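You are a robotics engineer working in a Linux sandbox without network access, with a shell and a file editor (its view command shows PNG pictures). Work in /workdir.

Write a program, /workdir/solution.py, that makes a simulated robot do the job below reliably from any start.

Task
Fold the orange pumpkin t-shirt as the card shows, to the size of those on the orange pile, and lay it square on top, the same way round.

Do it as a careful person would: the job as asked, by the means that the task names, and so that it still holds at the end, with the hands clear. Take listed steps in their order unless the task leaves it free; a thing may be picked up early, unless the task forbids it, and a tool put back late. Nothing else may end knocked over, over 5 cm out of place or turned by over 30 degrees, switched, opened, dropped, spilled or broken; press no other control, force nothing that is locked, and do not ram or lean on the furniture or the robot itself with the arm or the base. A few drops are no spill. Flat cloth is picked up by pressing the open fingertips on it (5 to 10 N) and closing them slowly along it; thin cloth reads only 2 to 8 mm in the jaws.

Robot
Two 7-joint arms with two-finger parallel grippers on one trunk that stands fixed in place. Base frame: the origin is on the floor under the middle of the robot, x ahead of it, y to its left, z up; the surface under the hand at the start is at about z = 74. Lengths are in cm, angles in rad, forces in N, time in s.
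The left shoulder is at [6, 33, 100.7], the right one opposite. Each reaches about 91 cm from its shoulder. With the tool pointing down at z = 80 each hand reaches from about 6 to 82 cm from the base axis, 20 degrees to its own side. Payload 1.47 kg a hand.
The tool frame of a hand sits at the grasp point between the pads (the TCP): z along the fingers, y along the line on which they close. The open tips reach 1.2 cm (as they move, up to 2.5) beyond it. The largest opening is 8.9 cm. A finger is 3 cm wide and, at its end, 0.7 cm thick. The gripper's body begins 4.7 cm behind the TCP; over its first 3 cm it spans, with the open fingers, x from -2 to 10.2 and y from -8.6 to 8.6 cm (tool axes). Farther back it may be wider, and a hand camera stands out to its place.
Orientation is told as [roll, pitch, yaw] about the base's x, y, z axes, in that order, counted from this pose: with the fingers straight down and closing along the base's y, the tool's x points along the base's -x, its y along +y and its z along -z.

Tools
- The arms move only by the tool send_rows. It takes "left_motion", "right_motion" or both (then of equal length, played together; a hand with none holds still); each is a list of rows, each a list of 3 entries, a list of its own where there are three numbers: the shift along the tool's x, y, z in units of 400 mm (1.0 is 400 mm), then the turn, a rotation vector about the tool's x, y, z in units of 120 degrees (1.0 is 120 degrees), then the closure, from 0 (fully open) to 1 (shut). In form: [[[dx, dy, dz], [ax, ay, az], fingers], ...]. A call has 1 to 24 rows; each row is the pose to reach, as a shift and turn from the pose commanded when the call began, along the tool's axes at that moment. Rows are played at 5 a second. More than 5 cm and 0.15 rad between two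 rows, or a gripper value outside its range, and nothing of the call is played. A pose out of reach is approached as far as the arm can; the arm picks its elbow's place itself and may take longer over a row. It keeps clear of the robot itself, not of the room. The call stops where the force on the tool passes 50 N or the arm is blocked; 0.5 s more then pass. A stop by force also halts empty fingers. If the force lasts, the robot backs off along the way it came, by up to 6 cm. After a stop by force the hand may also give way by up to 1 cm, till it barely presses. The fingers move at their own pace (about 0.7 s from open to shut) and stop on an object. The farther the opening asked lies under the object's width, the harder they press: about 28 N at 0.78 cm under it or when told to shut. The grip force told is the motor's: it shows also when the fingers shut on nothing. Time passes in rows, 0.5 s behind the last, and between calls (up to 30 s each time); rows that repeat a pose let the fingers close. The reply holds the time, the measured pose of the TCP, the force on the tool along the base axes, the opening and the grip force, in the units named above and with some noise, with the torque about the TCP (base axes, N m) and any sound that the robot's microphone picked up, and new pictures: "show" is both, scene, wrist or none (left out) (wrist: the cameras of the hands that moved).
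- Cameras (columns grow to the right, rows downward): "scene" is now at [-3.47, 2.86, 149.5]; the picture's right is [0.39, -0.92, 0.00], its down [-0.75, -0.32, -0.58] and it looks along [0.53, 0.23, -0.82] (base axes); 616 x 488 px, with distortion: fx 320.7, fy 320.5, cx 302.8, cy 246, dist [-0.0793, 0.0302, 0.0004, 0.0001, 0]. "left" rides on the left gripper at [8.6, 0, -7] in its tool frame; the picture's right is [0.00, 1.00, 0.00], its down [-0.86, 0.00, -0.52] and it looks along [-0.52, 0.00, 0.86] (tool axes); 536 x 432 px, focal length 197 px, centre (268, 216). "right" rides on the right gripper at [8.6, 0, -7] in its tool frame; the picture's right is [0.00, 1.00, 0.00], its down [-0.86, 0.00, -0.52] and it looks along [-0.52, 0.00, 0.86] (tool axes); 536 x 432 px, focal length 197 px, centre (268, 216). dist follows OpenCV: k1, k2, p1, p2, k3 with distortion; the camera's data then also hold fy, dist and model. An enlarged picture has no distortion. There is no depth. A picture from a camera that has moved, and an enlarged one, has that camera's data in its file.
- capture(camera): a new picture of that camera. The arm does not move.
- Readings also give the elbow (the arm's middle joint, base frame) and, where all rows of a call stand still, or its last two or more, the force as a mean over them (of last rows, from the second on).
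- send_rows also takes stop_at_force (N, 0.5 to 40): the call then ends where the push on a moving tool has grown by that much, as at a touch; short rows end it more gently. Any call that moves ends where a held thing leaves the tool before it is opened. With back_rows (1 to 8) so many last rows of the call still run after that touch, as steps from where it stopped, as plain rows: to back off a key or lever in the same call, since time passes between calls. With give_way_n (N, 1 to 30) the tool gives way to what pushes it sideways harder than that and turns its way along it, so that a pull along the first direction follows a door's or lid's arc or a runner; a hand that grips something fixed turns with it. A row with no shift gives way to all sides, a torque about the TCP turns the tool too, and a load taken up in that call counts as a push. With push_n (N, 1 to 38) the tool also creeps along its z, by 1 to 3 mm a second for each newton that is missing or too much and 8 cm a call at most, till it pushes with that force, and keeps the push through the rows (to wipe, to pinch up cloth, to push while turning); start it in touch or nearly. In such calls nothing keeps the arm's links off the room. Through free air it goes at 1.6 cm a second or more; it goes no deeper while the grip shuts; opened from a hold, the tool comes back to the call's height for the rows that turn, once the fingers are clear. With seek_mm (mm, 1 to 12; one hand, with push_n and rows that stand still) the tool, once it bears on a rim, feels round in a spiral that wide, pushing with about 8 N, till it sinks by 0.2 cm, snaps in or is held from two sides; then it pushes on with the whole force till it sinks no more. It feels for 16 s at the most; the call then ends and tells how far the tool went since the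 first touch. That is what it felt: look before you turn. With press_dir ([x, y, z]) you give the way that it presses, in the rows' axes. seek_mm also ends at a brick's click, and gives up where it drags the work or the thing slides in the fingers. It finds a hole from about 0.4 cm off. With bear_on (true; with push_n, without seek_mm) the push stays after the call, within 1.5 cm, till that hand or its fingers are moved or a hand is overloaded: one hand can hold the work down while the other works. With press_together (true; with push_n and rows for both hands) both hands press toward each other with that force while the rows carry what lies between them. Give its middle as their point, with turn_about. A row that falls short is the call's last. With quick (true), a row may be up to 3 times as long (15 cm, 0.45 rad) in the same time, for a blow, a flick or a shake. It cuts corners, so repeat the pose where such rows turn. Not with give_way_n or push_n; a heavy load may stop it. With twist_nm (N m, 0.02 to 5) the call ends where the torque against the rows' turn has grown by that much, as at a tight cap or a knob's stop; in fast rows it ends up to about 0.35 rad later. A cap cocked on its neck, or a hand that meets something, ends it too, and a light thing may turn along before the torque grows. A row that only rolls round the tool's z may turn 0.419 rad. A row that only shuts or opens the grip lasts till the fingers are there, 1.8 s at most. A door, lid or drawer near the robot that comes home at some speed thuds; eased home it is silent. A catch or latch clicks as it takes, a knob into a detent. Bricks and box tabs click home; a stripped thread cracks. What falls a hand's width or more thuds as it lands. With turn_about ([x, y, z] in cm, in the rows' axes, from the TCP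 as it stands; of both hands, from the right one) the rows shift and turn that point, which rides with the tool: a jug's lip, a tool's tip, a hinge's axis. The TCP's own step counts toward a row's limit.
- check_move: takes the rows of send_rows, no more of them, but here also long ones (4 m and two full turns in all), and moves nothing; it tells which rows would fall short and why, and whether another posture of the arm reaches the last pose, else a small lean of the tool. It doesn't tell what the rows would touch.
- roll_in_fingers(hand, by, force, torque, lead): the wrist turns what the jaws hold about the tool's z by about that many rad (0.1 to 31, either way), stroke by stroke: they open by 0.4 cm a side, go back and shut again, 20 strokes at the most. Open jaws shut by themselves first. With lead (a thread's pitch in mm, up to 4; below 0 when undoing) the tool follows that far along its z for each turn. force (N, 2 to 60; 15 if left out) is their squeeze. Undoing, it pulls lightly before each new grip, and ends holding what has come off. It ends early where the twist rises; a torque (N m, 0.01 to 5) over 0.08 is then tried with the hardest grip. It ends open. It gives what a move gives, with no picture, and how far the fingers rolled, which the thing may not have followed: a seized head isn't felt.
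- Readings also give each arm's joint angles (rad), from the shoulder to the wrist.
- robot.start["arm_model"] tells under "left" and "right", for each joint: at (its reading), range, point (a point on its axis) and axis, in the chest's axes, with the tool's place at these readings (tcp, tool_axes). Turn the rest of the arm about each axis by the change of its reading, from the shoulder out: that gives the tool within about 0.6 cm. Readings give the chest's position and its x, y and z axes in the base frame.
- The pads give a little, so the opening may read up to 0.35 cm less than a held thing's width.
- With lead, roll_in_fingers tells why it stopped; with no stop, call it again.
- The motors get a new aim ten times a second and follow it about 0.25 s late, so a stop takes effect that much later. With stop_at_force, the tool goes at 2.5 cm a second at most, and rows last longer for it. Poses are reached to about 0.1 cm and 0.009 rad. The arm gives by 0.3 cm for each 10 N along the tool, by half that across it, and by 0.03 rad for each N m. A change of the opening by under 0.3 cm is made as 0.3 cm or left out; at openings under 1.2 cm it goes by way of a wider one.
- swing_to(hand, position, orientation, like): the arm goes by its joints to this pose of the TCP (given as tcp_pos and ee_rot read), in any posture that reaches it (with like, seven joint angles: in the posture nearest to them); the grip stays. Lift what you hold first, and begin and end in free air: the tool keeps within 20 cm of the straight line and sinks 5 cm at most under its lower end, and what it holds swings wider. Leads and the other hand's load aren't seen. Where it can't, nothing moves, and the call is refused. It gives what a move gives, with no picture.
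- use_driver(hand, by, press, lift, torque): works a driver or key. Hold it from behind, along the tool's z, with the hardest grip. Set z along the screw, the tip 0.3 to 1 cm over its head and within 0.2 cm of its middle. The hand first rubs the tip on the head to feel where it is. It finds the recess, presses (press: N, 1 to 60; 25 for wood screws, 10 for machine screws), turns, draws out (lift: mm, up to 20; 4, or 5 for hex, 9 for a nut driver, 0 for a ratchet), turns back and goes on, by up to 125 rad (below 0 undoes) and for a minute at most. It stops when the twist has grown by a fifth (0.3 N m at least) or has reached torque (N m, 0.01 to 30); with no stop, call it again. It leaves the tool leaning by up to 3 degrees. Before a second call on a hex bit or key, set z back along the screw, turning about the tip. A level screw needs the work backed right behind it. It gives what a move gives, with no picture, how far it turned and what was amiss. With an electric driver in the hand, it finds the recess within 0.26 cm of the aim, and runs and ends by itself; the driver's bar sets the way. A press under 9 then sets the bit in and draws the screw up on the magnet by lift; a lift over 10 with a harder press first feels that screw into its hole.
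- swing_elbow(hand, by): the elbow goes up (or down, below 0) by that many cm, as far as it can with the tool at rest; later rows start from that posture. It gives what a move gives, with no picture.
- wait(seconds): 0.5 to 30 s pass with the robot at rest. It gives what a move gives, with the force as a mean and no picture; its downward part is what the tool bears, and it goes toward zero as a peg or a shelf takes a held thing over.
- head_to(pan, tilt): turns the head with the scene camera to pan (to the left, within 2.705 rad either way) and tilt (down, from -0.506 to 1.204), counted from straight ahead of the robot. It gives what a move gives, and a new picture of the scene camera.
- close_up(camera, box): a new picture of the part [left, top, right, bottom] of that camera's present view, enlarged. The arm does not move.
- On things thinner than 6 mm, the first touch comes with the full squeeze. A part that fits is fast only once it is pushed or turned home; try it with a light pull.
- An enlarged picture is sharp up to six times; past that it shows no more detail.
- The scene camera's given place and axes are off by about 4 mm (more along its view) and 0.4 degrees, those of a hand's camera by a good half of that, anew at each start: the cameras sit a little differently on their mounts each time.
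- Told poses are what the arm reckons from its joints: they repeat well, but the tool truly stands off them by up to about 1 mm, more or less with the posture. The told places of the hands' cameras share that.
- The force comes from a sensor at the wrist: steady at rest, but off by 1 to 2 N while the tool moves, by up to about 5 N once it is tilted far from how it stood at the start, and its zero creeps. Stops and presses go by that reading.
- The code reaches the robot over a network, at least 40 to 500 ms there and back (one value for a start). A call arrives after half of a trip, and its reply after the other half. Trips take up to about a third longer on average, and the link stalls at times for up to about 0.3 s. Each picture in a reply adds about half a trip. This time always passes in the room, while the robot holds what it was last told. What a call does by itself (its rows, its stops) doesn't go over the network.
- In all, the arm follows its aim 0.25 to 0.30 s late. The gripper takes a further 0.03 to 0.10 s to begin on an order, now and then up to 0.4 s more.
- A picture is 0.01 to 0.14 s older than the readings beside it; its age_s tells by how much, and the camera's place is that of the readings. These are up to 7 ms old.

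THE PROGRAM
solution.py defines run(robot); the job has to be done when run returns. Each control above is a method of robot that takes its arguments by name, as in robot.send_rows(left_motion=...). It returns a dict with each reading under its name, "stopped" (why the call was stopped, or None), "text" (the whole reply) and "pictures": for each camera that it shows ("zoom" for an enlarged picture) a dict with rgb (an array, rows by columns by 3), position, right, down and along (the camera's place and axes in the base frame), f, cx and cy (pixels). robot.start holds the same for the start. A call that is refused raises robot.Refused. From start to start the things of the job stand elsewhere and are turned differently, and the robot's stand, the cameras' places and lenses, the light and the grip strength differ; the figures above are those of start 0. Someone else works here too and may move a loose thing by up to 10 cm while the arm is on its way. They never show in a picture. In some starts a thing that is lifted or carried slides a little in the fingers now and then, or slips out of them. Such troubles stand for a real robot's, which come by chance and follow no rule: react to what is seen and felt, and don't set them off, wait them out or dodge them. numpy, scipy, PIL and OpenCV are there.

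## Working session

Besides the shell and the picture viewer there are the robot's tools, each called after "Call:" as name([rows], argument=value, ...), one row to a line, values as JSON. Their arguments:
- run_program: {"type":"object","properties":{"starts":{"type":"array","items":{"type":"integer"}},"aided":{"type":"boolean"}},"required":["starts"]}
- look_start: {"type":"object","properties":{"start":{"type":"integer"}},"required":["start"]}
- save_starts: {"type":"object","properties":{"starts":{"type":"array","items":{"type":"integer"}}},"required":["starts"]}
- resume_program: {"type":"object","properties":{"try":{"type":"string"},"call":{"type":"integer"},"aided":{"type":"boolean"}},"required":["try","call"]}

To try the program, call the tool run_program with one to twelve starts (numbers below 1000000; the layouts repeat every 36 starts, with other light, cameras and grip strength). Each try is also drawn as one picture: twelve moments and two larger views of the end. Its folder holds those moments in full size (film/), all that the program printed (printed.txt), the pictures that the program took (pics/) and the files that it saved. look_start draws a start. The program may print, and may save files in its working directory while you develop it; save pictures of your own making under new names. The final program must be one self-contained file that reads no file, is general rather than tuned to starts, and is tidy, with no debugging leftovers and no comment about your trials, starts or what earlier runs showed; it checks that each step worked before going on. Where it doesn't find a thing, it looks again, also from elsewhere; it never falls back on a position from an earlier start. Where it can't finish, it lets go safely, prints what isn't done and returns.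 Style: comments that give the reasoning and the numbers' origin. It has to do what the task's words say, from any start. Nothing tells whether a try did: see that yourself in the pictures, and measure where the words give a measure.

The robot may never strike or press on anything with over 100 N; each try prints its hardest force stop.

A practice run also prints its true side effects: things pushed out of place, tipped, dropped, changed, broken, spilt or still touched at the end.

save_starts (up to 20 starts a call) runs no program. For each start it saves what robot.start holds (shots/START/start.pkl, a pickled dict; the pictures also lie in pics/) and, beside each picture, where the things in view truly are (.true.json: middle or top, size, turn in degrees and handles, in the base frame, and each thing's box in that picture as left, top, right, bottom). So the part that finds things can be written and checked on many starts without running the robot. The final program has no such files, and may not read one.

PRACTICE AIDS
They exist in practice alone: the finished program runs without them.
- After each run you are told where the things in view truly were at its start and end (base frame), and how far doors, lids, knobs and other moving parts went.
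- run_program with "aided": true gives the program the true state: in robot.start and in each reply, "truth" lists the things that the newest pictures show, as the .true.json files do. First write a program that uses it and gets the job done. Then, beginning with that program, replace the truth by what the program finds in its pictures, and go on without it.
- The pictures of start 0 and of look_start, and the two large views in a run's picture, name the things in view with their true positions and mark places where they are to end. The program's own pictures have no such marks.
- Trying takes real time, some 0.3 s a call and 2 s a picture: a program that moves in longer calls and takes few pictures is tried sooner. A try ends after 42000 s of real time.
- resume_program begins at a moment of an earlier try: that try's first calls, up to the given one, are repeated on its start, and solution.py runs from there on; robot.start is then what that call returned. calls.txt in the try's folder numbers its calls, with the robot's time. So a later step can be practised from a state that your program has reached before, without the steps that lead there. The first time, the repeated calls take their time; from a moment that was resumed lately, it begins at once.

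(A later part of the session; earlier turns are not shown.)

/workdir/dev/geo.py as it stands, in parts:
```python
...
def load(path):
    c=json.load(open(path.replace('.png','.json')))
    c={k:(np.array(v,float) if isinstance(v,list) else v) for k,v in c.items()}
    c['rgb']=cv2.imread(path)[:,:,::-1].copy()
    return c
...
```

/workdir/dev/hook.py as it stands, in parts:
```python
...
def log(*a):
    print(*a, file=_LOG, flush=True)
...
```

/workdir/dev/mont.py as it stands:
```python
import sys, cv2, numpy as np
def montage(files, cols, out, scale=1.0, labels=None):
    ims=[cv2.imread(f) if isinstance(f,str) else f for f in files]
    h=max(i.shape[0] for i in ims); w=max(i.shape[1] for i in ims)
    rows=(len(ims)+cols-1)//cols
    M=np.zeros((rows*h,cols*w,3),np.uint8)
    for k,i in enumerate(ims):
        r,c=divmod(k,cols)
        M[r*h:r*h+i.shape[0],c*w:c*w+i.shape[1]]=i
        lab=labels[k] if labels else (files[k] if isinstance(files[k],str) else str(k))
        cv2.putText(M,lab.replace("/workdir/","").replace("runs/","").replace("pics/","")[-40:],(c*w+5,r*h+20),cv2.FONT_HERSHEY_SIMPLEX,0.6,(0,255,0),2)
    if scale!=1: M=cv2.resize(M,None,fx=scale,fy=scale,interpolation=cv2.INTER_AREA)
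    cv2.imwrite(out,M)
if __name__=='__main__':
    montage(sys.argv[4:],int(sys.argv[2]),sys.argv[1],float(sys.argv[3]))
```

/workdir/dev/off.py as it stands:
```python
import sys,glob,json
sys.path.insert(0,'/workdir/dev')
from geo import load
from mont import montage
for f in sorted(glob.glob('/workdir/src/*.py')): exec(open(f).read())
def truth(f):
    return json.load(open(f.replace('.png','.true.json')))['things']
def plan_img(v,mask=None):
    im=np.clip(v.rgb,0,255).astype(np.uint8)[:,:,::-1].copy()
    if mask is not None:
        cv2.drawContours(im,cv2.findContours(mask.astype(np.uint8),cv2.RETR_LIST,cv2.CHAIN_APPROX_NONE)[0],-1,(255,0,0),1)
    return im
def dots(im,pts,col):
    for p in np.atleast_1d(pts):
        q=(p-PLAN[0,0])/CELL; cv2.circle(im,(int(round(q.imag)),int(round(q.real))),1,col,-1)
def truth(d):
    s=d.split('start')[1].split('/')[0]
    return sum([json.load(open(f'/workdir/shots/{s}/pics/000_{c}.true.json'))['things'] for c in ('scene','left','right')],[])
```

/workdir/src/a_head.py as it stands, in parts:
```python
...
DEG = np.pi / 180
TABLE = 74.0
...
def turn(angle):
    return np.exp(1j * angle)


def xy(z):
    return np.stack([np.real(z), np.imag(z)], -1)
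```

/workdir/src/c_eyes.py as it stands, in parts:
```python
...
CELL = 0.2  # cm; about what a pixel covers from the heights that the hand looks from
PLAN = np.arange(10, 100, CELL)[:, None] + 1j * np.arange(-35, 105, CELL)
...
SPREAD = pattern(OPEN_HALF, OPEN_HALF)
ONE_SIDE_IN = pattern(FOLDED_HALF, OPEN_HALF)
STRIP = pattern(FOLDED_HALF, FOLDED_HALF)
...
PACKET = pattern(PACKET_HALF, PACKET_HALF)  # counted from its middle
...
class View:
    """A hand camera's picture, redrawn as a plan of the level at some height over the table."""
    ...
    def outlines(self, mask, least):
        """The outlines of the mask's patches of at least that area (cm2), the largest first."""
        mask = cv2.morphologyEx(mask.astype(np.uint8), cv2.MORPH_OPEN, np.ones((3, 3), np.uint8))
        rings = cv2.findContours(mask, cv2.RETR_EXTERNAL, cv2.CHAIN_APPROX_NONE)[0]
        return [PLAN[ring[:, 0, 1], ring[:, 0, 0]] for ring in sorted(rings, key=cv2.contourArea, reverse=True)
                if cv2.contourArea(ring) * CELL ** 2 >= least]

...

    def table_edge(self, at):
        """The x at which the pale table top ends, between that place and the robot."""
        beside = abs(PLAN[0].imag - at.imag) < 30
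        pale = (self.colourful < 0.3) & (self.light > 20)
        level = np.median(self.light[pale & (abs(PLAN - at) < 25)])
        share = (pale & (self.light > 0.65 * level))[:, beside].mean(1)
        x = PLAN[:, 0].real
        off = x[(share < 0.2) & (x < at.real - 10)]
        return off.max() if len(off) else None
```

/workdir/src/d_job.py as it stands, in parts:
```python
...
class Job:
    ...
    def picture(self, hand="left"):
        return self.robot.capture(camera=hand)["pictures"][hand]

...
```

View /tmp/a.png

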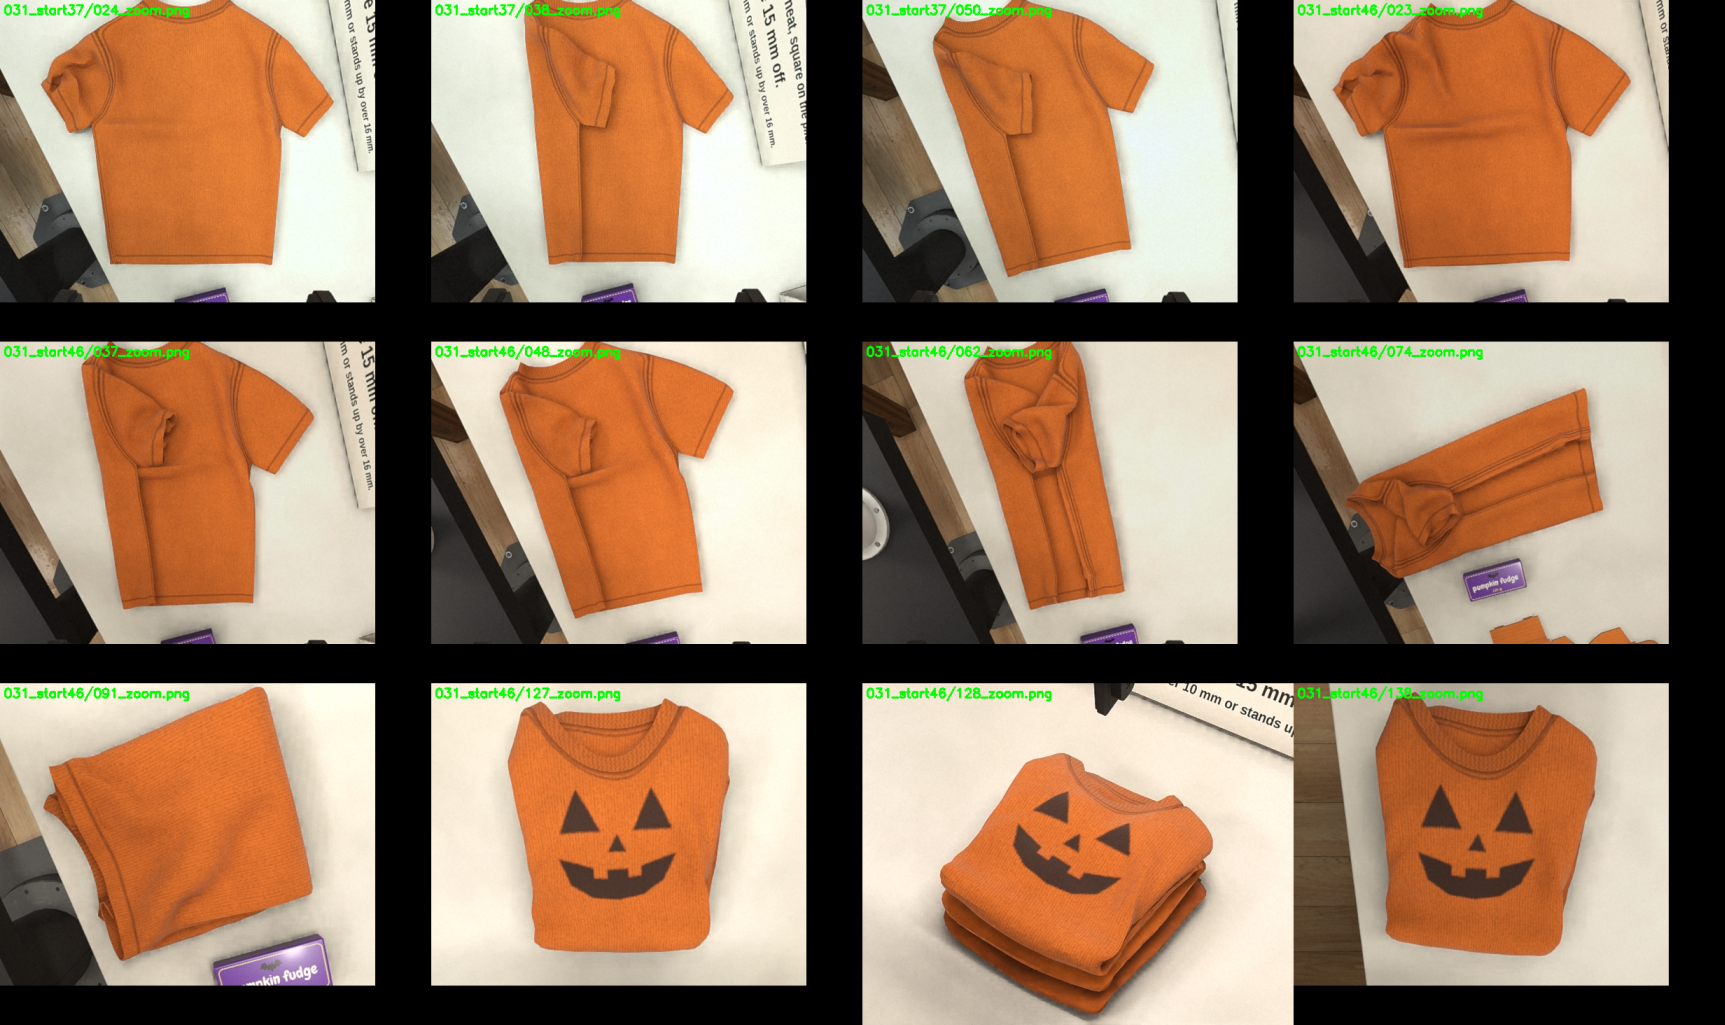

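```bash
cd /workdir; cat > dev/plans.py <<'E'
exec(open('/workdir/dev/off.py').read())
import re
def crop(p,origin,along,mid,half,h,s=10):
    g=(mid.real+half[0]-np.arange(int(2*half[0]*s))[:,None]/s)+1j*(mid.imag+half[1]-np.arange(int(2*half[1]*s))/s)
    W=origin+along*g
    rays=np.dstack([W.real,W.imag,np.full(W.shape,TABLE+h)])-p['position']
    d=rays@p['along']
    im=cv2.remap(np.asarray(p['rgb']),(p['cx']-.5+p['f']*(rays@p['right'])/d).astype(np.float32),(p['cy']-.5+p['f']*(rays@p['down'])/d).astype(np.float32),cv2.INTER_CUBIC)[:,:,::-1].copy()
    return im,lambda z:(int((mid.imag+half[1]-z.imag)*s),int((mid.real+half[0]-z.real)*s))
def looks(d):
    out=[]
    for z in sorted(glob.glob(d+'/pics/*_zoom.png')):
        n=int(z.split('/')[-1][:3]); f=d+'/pics/%03d_left.png'%(n-1)
        if glob.glob(f): out.append((f,z))
    return out
if __name__=='__main__':
    ims=[];labs=[]
    sel=eval(sys.argv[1])
    for d in sys.argv[3:]:
        seen=re.findall(r'SEEN \((\S+),(\S+)\) (\S+) off .* u (\S+)\.\.(\S+) v (\S+)\.\.(\S+)',open(d+'/log.txt').read())
        for k,((f,z),s) in enumerate(zip(looks(d),seen)):
            if k not in sel: continue
            s=list(map(float,s)); o=complex(s[0],s[1]); a=turn(s[2]*DEG)
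            model=PACKET if s[3]<-5 else STRIP if s[5]>-13 else ONE_SIDE_IN if s[6]<13 else SPREAD
            mid=0j if model is PACKET else 20+0j
            im,px=crop(load(f),o,a,mid,(22,25),1.5 if model is PACKET else .6,8)
            im2,_=crop(load(z),o,a,mid,(22,25),1.5 if model is PACKET else .6,8)
            m=cv2.erode((im2.sum(2)>0).astype(np.uint8),np.ones((5,5)))>0; im[m]=im2[m]
            for q in model[::2]: cv2.circle(im,px(q),1,(255,0,0),-1)
            ims.append(im); labs.append(d.split('/')[-1]+f' {k}')
    montage(ims,int(sys.argv[2]),'/tmp/a.png',labels=labs)
E
python3 dev/plans.py "range(9)" 3 runs/031_start37 runs/031_start46
```

```text
(no output)
```

View /tmp/a.png

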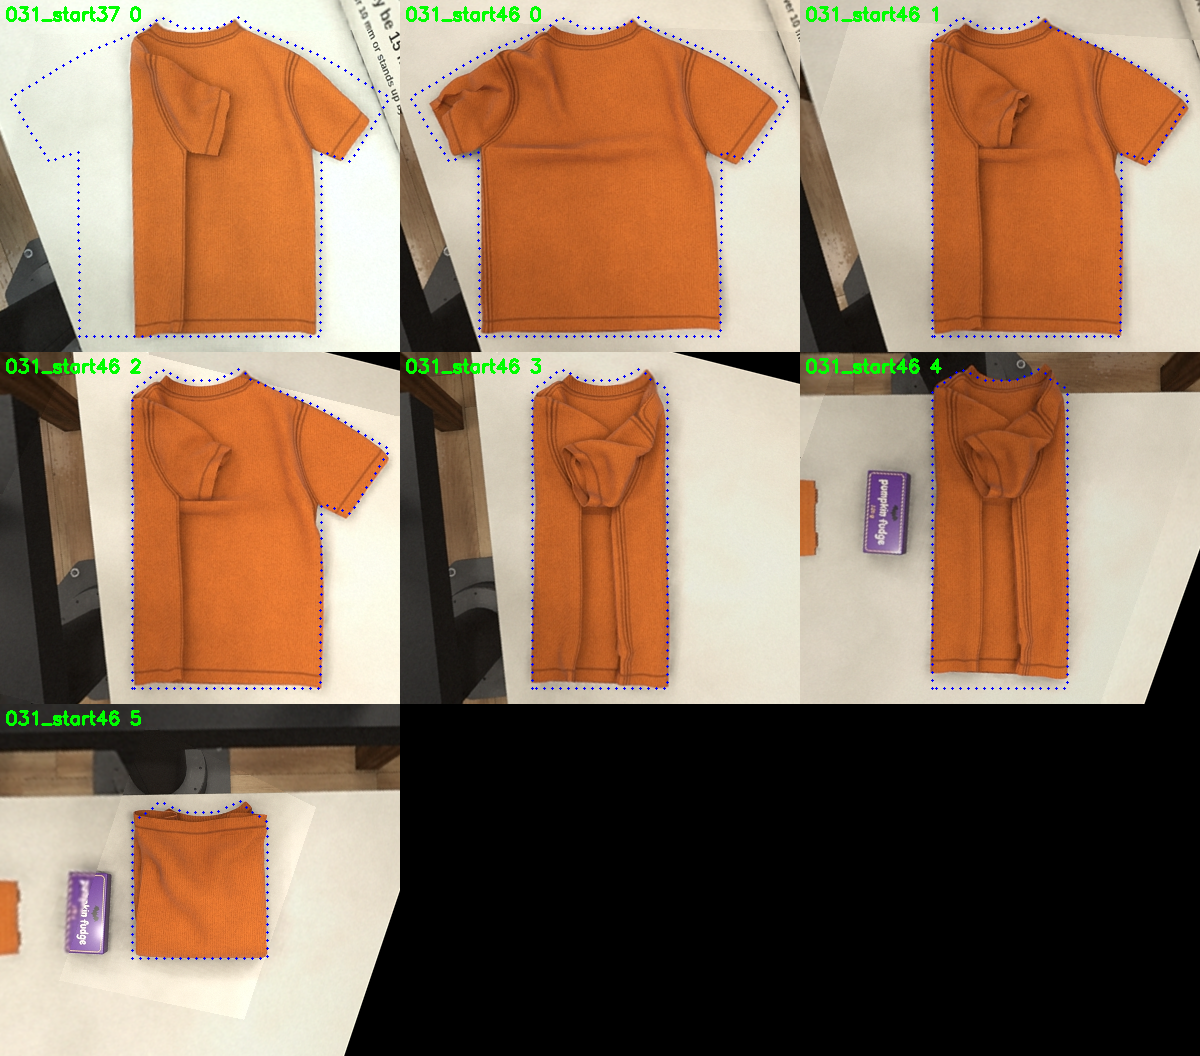

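```bash
cd /workdir; python3 dev/mont.py /tmp/a.png 3 0.75 runs/028_start{1,3,5,10,17,19}/pics/02*_zoom.png; sed -n '1,12p' dev/t_flip.py | cut -c1-330; grep -n "both(top" runs/028_start17/solution.py; grep -h TRUTH runs/031_start46/log.txt | cut -c1-40
```

```text
V = {}
class Dev(Job):
    def carry(self, st, sp):
        Job.carry(self, st, sp)
        p = self.arms.pose
        if p["left"].z > 20:
            m = (p["left"].at + p["right"].at) / 2
            zoom(self, [m.real, m.imag + 4, 98], 55)
def run(robot):
    s = which(robot)
    robot = Spy(robot)
    V.update({1: dict(at=32.3-19.5j, inward=-.857+.515j, bite=2.5, tau=0), 10: dict(at=33.8-17j, inward=-.857+.515j, bite=2.5, tau=0),
443:                    both(0.55 * start + 0.45 * top, 0.75 * drop, 0.7, 80, 25), both(top, drop + 0.5, 1, 90, 40)], 16)
     TRUTH [[[49.6, 37.9, 74.2], 74.9, [
     TRUTH [[[49.6, 37.8, 74.2], 74.8, [
     TRUTH [[[45.7, 25.9, 74.4], 77.4, [
     TRUTH [[[45.7, 25.9, 74.4], 77.4, [
     TRUTH [[[47.6, 25.1, 74.6], 76.9, [
     TRUTH [[[47.6, 25.1, 74.5], 76.4, [
     TRUTH [[[41.2, 27.4, 74.5], 76.5, [
     TRUTH [[[41.3, 27.4, 74.5], 76.5, [
     TRUTH [[[38.7, 27.5, 74.9], 78.4, [
     TRUTH [[[38.7, 27.5, 74.8], 78.7, [
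     TRUTH [[[39.7, 11.5, 74.8], 78.1, [
     TRUTH [[[39.7, 11.5, 74.8], 78.1, [
     TRUTH [[[36.9, 11.7, 75.5], 78.6, [
     TRUTH [[[36.9, 11.7, 75.5], 78.6, [
     TRUTH [[[36.9, 11.7, 75.5], 78.6, [
     TRUTH [[[36.9, 11.7, 75.5], 78.6, [
     TRUTH [[[36.9, 11.7, 75.3], 78.1, [
     TRUTH [[[47.2, 32.2, 79.4], 81.8, [
     TRUTH [[[42.6, 76.8, 79.4], 81.8, [
```

View /tmp/a.png

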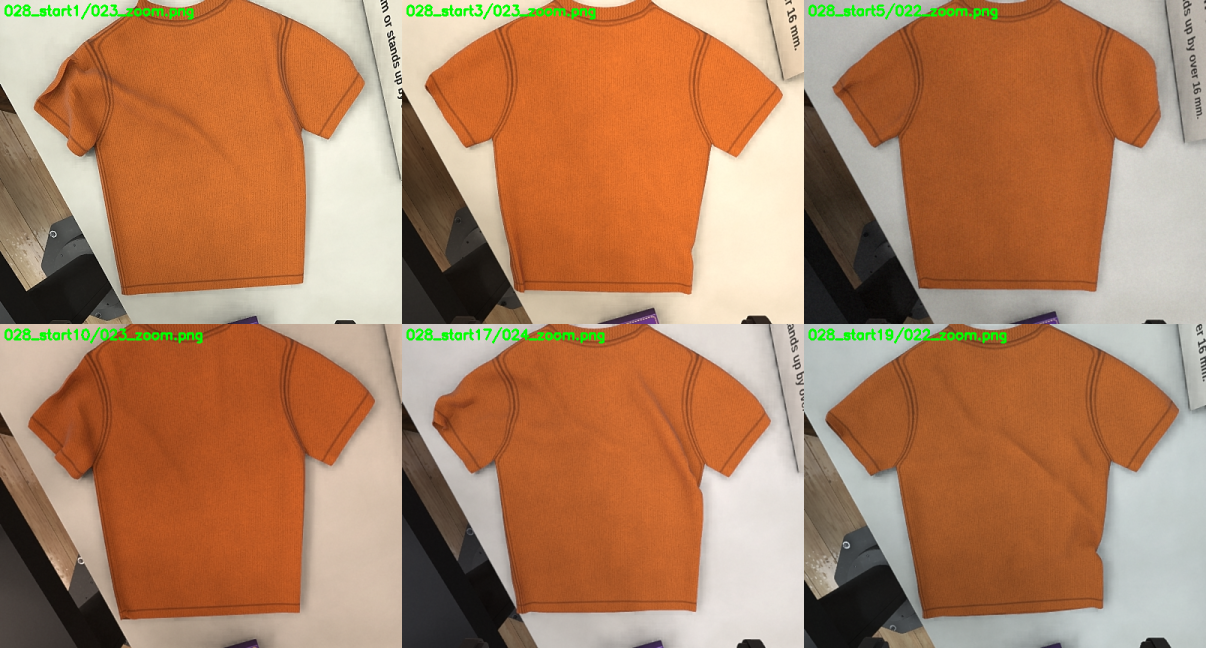

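```bash
cd /workdir; sed -n '12,16p' dev/t_flip.py | cut -c1-330; sed -n '415,450p' runs/028_start17/solution.py; for s in 1 3 5 10 17 19; do grep TRUTH runs/028_start$s/log.txt | tail -1 | cut -c1-200; grep -A1 "flip/pinch t" runs/028_start$s/log.txt | tail -1; done
```

```text
    V.update({1: dict(at=32.3-19.5j, inward=-.857+.515j, bite=2.5, tau=0), 10: dict(at=33.8-17j, inward=-.857+.515j, bite=2.5, tau=0),
              17: dict(at=30-23.5j, inward=1j, bite=3, tau=10), 5: dict(at=31.4-21.2j, inward=-.7+.7j, bite=2.5, tau=8),
              19: dict(at=27.8-22.5j, inward=.515+.857j, bite=2.5, tau=18), 3: dict(at=28.3-23j, inward=1j, bite=3, tau=12)}[s])
    log(s, V)
    job = Dev(robot)
    def flip(self):
        """Lift the shirt by its right side till it hangs, and lay it down toward the robot."""
        arms, shirt = self.arms, self.shirt
        grips = self.side_grips(-1, 0.5, V["bite"])
        inward = shirt.along * unit(V["inward"])
        grips["left"] = Grip(shirt.place(shirt.edge(V["at"], -V["inward"])), inward, closing_along(inward, 0), V["bite"])
        self.pinch(grips)
        first, last = shirt.along * turn(-V["tau"] * DEG), LAID_ALONG * turn(V["tau"] * DEG)
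        origin = complex(self.edge + 15, self.limit + 7.5)
        start, end = arms.pose["right"].at, origin + LAID_ALONG * (2 + 12j)
        span = (arms.pose["left"].at - start) / first
        drop = ((shirt.place(shirt.outline) - start) / first).imag.max()
        swing = np.angle(last / first)
        near = 1j * last

        def both(at, z, swung, rolled, lean):
            """The right hand there, and the left one where the shirt, turned so far, has its grip."""
            poses = {}
            for hand, grip in grips.items():
                offset = span if hand == "left" else 0j
                mirror = -2 * np.angle(grip.inward / (1j * first)) * rolled / 180
                poses[hand] = Pose(
                    at + first * turn(swing * swung) * complex(offset.real, offset.imag * np.cos(rolled * DEG)),
                    z - offset.imag * np.sin(rolled * DEG), grip.yaw + swing * swung + mirror, -near * lean * DEG, 0)
            return poses

        top = end - near * (drop - 1)
        self.carry([both(start, 2.2, 0, 20, 0), both(start + 3j * first, 10, 0.1, 60, 0),
                    both(0.55 * start + 0.45 * top, 0.75 * drop, 0.7, 80, 25), both(top, drop + 0.5, 1, 90, 40)], 16)
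        self.carry([both(end - near * drop * out, drop * high, 1, rolled, lean) for out, high, rolled, lean in (
            (0.85, 0.9, 92, 40), (0.46, 0.53, 110, 30), (0.17, 0.24, 140, 15), (0, 0.07, 180, 0))], 16)
        away = {hand: -last * np.conj(grip.inward / first) for hand, grip in grips.items()}
        arms.move({hand: arms.pose[hand].moved(0.8 * away[hand], gap=3) for hand in HANDS}, rows=3)
        arms.move({hand: arms.pose[hand].moved(4 * away[hand], 0.5) for hand in HANDS}, 10)
        self.see_shirt(SPREAD, origin, LAID_ALONG)

     TRUTH [[[55.6, 21.0, 74.4], 76.4, [[62.5, -2.3, 74.2], [36.4, 6.3, 75.0], [38.6, 35.1, 75.5], [77.3, 22.8, 74.1]], [60.5, 37.6, 74.2]]]
     l [72.0, 17.6, 76.7] F[1.3, -0.8, 5.8] g0.4 q[-0.1, 1.0, 0.6, 1.2, -0.6, 1.1, 1.6]
     TRUTH [[[50.5, 19.0, 74.3], 75.6, [[56.1, -4.9, 74.2], [30.8, 6.0, 75.6], [34.1, 36.6, 75.0], [75.2, 19.0, 74.2]], [57.4, 35.3, 74.2]]]
     l [64.5, 15.2, 76.8] F[0.4, -1.8, 7.0] g0.45 q[-0.1, 0.8, 0.5, 1.6, -0.4, 0.9, 0.7]
     TRUTH [[[51.2, 25.1, 74.3], 76.2, [[57.0, 0.8, 74.2], [31.0, 11.9, 75.2], [34.7, 41.1, 74.8], [70.2, 26.4, 74.1]], [58.0, 41.5, 74.2]]]
     l [64.3, 20.2, 76.7] F[0.7, -0.8, 6.2] g0.36 q[0.1, 0.7, 0.2, 1.7, -0.2, 0.8, 1.2]
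     TRUTH [[[45.5, 25.5, 74.3], 76.1, [[51.8, 2.0, 74.2], [26.0, 11.1, 75.2], [28.5, 40.4, 75.2], [69.2, 27.3, 74.2]], [51.2, 42.2, 74.2]]]
     l [63.7, 23.3, 76.7] F[0.5, -0.3, 7.4] g0.33 q[-0.1, 0.7, 0.3, 1.7, -0.3, 0.8, 1.5]
     TRUTH [[[45.1, 16.6, 74.3], 76.0, [[51.4, -7.1, 74.2], [25.8, 2.9, 75.4], [28.8, 32.2, 76.0], [67.8, 16.6, 74.1]], [51.5, 33.2, 74.2]]]
     l [57.6, 10.8, 76.6] F[-0.3, -1.5, 7.3] g0.36 q[-0.1, 0.7, 0.6, 1.8, -0.5, 0.8, 0.8]
     TRUTH [[[55.7, 16.5, 74.3], 75.6, [[63.1, -6.7, 74.3], [36.0, 2.2, 75.2], [37.6, 33.0, 74.6], [79.9, 17.6, 74.1]], [61.6, 33.1, 74.2]]]
     l [67.6, 6.2, 76.7] F[-0.5, -1.5, 7.0] g0.36 q[0.0, 1.0, 0.6, 1.2, -0.6, 1.1, 0.2]
```

```bash
cd /workdir; cat > /tmp/m.py <<'E'
exec(open('dev/off.py').read())
d='runs/031_start46'; edge=24.4
ims=[];last=None;pairs=[]
for f in sorted(glob.glob(d+'/pics/*_left.png'))[1:]:
    p=load(f)
    if p['position'][2]>100:
        pile=p['position'][2]<116
        v=View(p,4.0 if pile else 0.6); os_=v.outlines(v.orange&(PLAN.real>edge),200)
        c=complex(*p['position'][:2]); o=min(os_,key=lambda o:abs(o.mean()-c))
        if pile: lastp=o
        else: last=o
    else:
        pile=p['position'][1]>60
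        pairs.append((p,lastp if pile else last,3.6 if pile else 0.4))
import pickle; pickle.dump(pairs,open('/tmp/pairs.pkl','wb'))
for p,o,h in pairs:
    v=View(p,h); im=plan_img(v); dots(im,o[::4],(255,0,0))
    q=(complex(*p['position'][:2])-PLAN[0,0])/CELL; r,c=int(q.real),int(q.imag)
    ims.append(cv2.resize(im[max(0,r-100):r+100,c-100:c+100][::-1,::-1],None,fx=1.6,fy=1.6))
montage(ims,4,'/tmp/a.png')
E
python3 /tmp/m.py; grep -A2 "fold_side/pinch t" runs/031_start46/log.txt | cut -c1-100
```

```text
22 send_rows fold_side/pinch t=44.2 w=323
     l [30.5, 39.4, 76.8] F[-1.3, 0.0, 6.6] g0.25 q[-0.3, -0.3, 0.1, 3.0, 0.1, 0.4, 1.5]
     r [28.1, 13.1, 76.7] F[-1.4, 0.2, 7.3] g0.25 q[0.7, 0.5, 0.5, 2.1, -0.4, 0.6, 0.1]
--
42 send_rows fold_side/pinch t=77.2 w=590
     l [59.7, 32.4, 76.8] F[1.5, -0.3, 7.0] g0.25 q[-0.1, 0.5, 0.1, 2.0, -0.1, 0.7, 1.0]
     r [49.7, 8.4, 76.7] F[1.8, -0.5, 6.7] g0.25 q[0.3, 0.8, 0.6, 1.6, -0.5, 0.9, -0.4]
```

View /tmp/a.png

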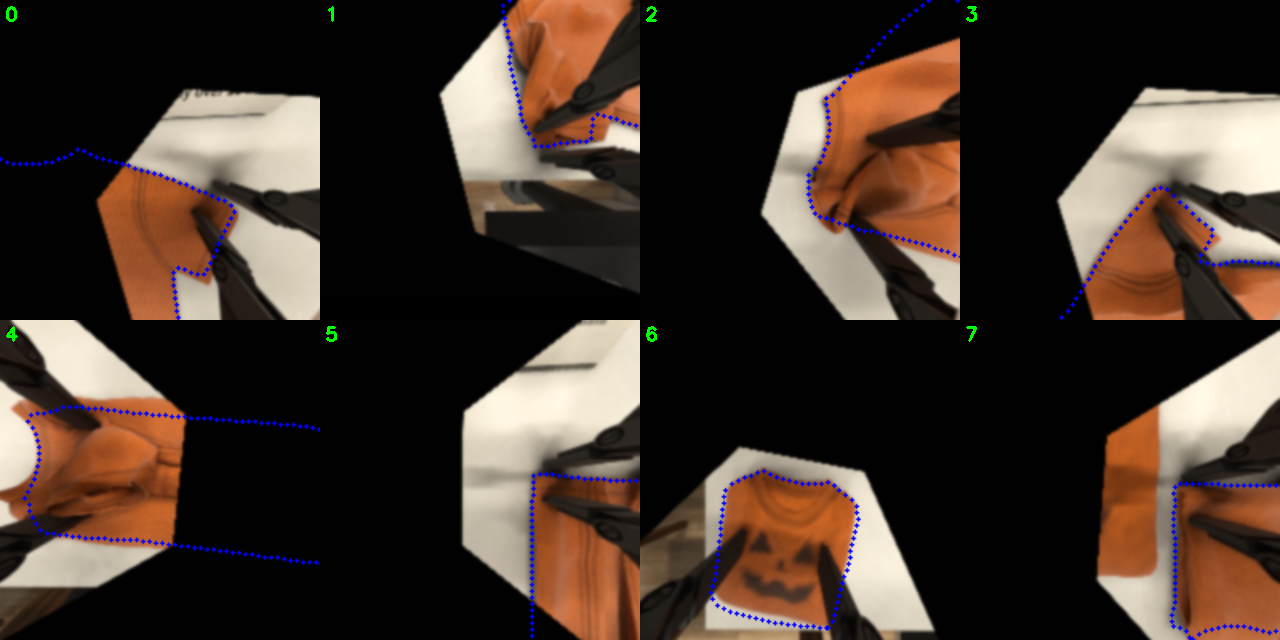

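```bash
cd /workdir; python3 - <<'E'
s=open('src/c_eyes.py').read()
s=s.replace('''    def table_edge(self, at):''','''    def strays(self, outline):
        """How far (cm) the cloth's edge near the camera lies from where an outline has it."""
        near = outline[abs(outline - complex(*self.picture["position"][:2])) < 11]
        cells = tuple(np.round(xy(near - PLAN[0, 0]) / CELL).astype(int).T)
        near = near[self.light[cells] > 70]  # not behind the black fingers, nor outside the picture
        edges = self.outlines(self.orange, 2)
        if not edges:
            return np.inf
        return np.percentile(cKDTree(xy(np.concatenate(edges))).query(xy(near))[0], 80) if len(near) else 0.0

    def table_edge(self, at):''')
open('src/c_eyes.py','w').write(s)
E
cat > /tmp/m2.py <<'E'
exec(open('dev/off.py').read())
import pickle
for p,o,h in pickle.load(open('/tmp/pairs.pkl','rb')):
    v=View(p,h+.3)
    print(round(v.strays(o),2), 'by4',np.round([v.strays(o+4*turn(k*45*DEG)) for k in range(8)],1),'by8',np.round([v.strays(o+8*turn(k*45*DEG)) for k in range(8)],1))
E
python3 /tmp/m2.py
```

```text
0.0 by4 [3.7 1.7 1.4 3.5 3.7 1.9 1.3 3.7] by8 [7.4 3.6 3.7 4.1 4.  3.7 2.8 7.3]
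0.4 by4 [1.1 3.1 4.2 3.9 3.6 1.7 0.9 0.9] by8 [0.  5.1 8.  7.6 3.3 0.8 0.  0. ]
0.4 by4 [1.7 3.3 3.9 3.4 2.1 3.1 3.  2.6] by8 [2.4 2.7 4.4 4.4 2.2 3.2 3.3 3.1]
0.45 by4 [3.1 3.6 2.8 0.8 2.8 0.9 1.7 3.6] by8 [6.5 7.6 5.8 1.5 0.  0.  0.  4.2]
1.4 by4 [3.8 2.8 1.6 3.8 3.8 3.8 1.  3.2] by8 [5.3 4.  2.  4.5 5.4 4.  1.8 4.4]
0.2 by4 [3.8 3.1 4.1 3.  0.4 1.  0.8 3.1] by8 [4.6 6.6 7.9 5.7 0.8 0.  0.  0. ]
0.72 by4 [1.8 2.4 2.2 3.4 3.9 2.8 2.1 1.8] by8 [2.5 3.3 3.9 3.2 3.4 3.9 4.4 2.6]
0.4 by4 [2.6 2.1 1.6 0.8 0.4 0.7 0.4 3. ] by8 [2.2 3.1 1.4 2.9 0.  0.  0.  0. ]
```

```bash
cd /workdir; cat > /tmp/l.py <<'E'
exec(open('dev/off.py').read())
import re
for d in sorted(glob.glob('runs/026_*')+glob.glob('runs/031_*')):
    f=[f for f in sorted(glob.glob(d+'/pics/*_left.png')) if '/000' not in f][0]
    s=int(d.split('start')[1])%36
    T=truth(f'start{s}/'); yf=[t for t in T if 'fudge' in t['name']]
    yf=yf[0]['centre'][1]+2.7 if yf else np.nan
    view=View(load(f)); edge=view.table_edge(55+30j)
    o=view.outlines(view.orange&(PLAN.real>edge),700)[0]; right=o.imag.min()
    beside=(abs(PLAN.real-edge-21)<19)&(PLAN.imag<right-1)
    pale=(view.colourful<0.3)&(view.light>20); level=np.median(view.light[pale&(abs(PLAN-(55+30j))<25)])
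    r=[]
    for m in ((view.colourful>0.4)&(view.light>40),(view.colourful>0.4)|(view.light<0.4*level),view.rgb[...,1]<0.4*level,view.rgb.min(2)<0.35*level):
        r.append(max([right-22]+[t.imag.max() for t in view.outlines(beside&m,10)])-yf)
    print(d,round(yf,1),round(level),np.round(r,1),round(right-22,1))
E
python3 /tmp/l.py
```

```text
runs/026_start1 -4.8 246 [-1.4  0.2  0.2  0.2] -9.4
runs/026_start10 0.2 226 [-2.  -2.  -0.4 -0.4] -6.6
runs/026_start13 -9.8 216 [-1.6 -1.6  0.2  0. ] -14.6
runs/026_start17 -9.8 218 [0.2 0.4 0.6 0.6] -14.2
runs/026_start19 -9.8 219 [0.  0.2 0.4 0.2] -18.4
runs/026_start2 -9.8 231 [-2.4 -0.4 -0.4 -0.4] -16.4
runs/026_start3 -4.8 256 [-1.6 -1.6  0.2  0.2] -9.4
runs/026_start4 -9.8 252 [-1.8 -1.8  0.  -4.6] -14.4
runs/026_start5 0.2 222 [-0.8 -0.6 -0.6 -2.2] -5.4
runs/026_start6 -9.8 215 [-2.2 -2.2 -0.4 -0.6] -15.6
runs/026_start7 -4.8 229 [-0.6 -0.4 -0.4 -0.4] -11.4
runs/026_start8 -9.8 209 [-0.6 -0.2 -0.2 -0.2] -16.4
runs/031_start37 -4.8 254 [-1.8 -1.8 -2.  -5. ] -9.8
runs/031_start46 0.2 252 [-1.6 -1.6 -0.4 -1.8] -6.2
```

```bash
cd /workdir; sed -i 's/    for m in .*/    level=np.median(view.rgb[...,1][pale\&(abs(PLAN-(55+30j))<25)])\n    for m in [view.rgb[...,1]<k*level for k in (.45,.5,.55,.6,.65,.7)]:/' /tmp/l.py; python3 /tmp/l.py
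```

```text
runs/026_start1 -4.8 245 [0.2 0.4 0.4 0.4 0.4 0.4] -9.4
runs/026_start10 0.2 201 [-0.4 -0.4 -0.2 -0.2 -0.2  0.4] -6.6
runs/026_start13 -9.8 203 [0.2 0.2 0.2 0.4 0.4 0.4] -14.6
runs/026_start17 -9.8 209 [0.6 0.6 0.8 0.8 0.8 0.8] -14.2
runs/026_start19 -9.8 219 [0.4 0.4 0.4 0.6 0.6 0.6] -18.4
runs/026_start2 -9.8 224 [-0.4 -0.4 -0.4 -0.2 -0.2 -0.2] -16.4
runs/026_start3 -4.8 246 [0.2 0.2 0.2 0.4 0.4 0.4] -9.4
runs/026_start4 -9.8 244 [0.  0.  0.  0.2 0.2 0.2] -14.4
runs/026_start5 0.2 220 [-0.4 -0.4 -0.4 -0.2 -0.2 -0.2] -5.4
runs/026_start6 -9.8 206 [-0.4 -0.4 -0.2 -0.2 -0.2  0. ] -15.6
runs/026_start7 -4.8 224 [-0.2 -0.2 -0.2 -0.2 -0.2  0. ] -11.4
runs/026_start8 -9.8 195 [0.  0.  0.  0.2 0.2 0.2] -16.4
runs/031_start37 -4.8 254 [-0.2 -0.2 -0.2 -0.2  0.   0. ] -9.8
runs/031_start46 0.2 240 [-0.4 -0.2 -0.2 -0.2 -0.2  0. ] -6.2
```

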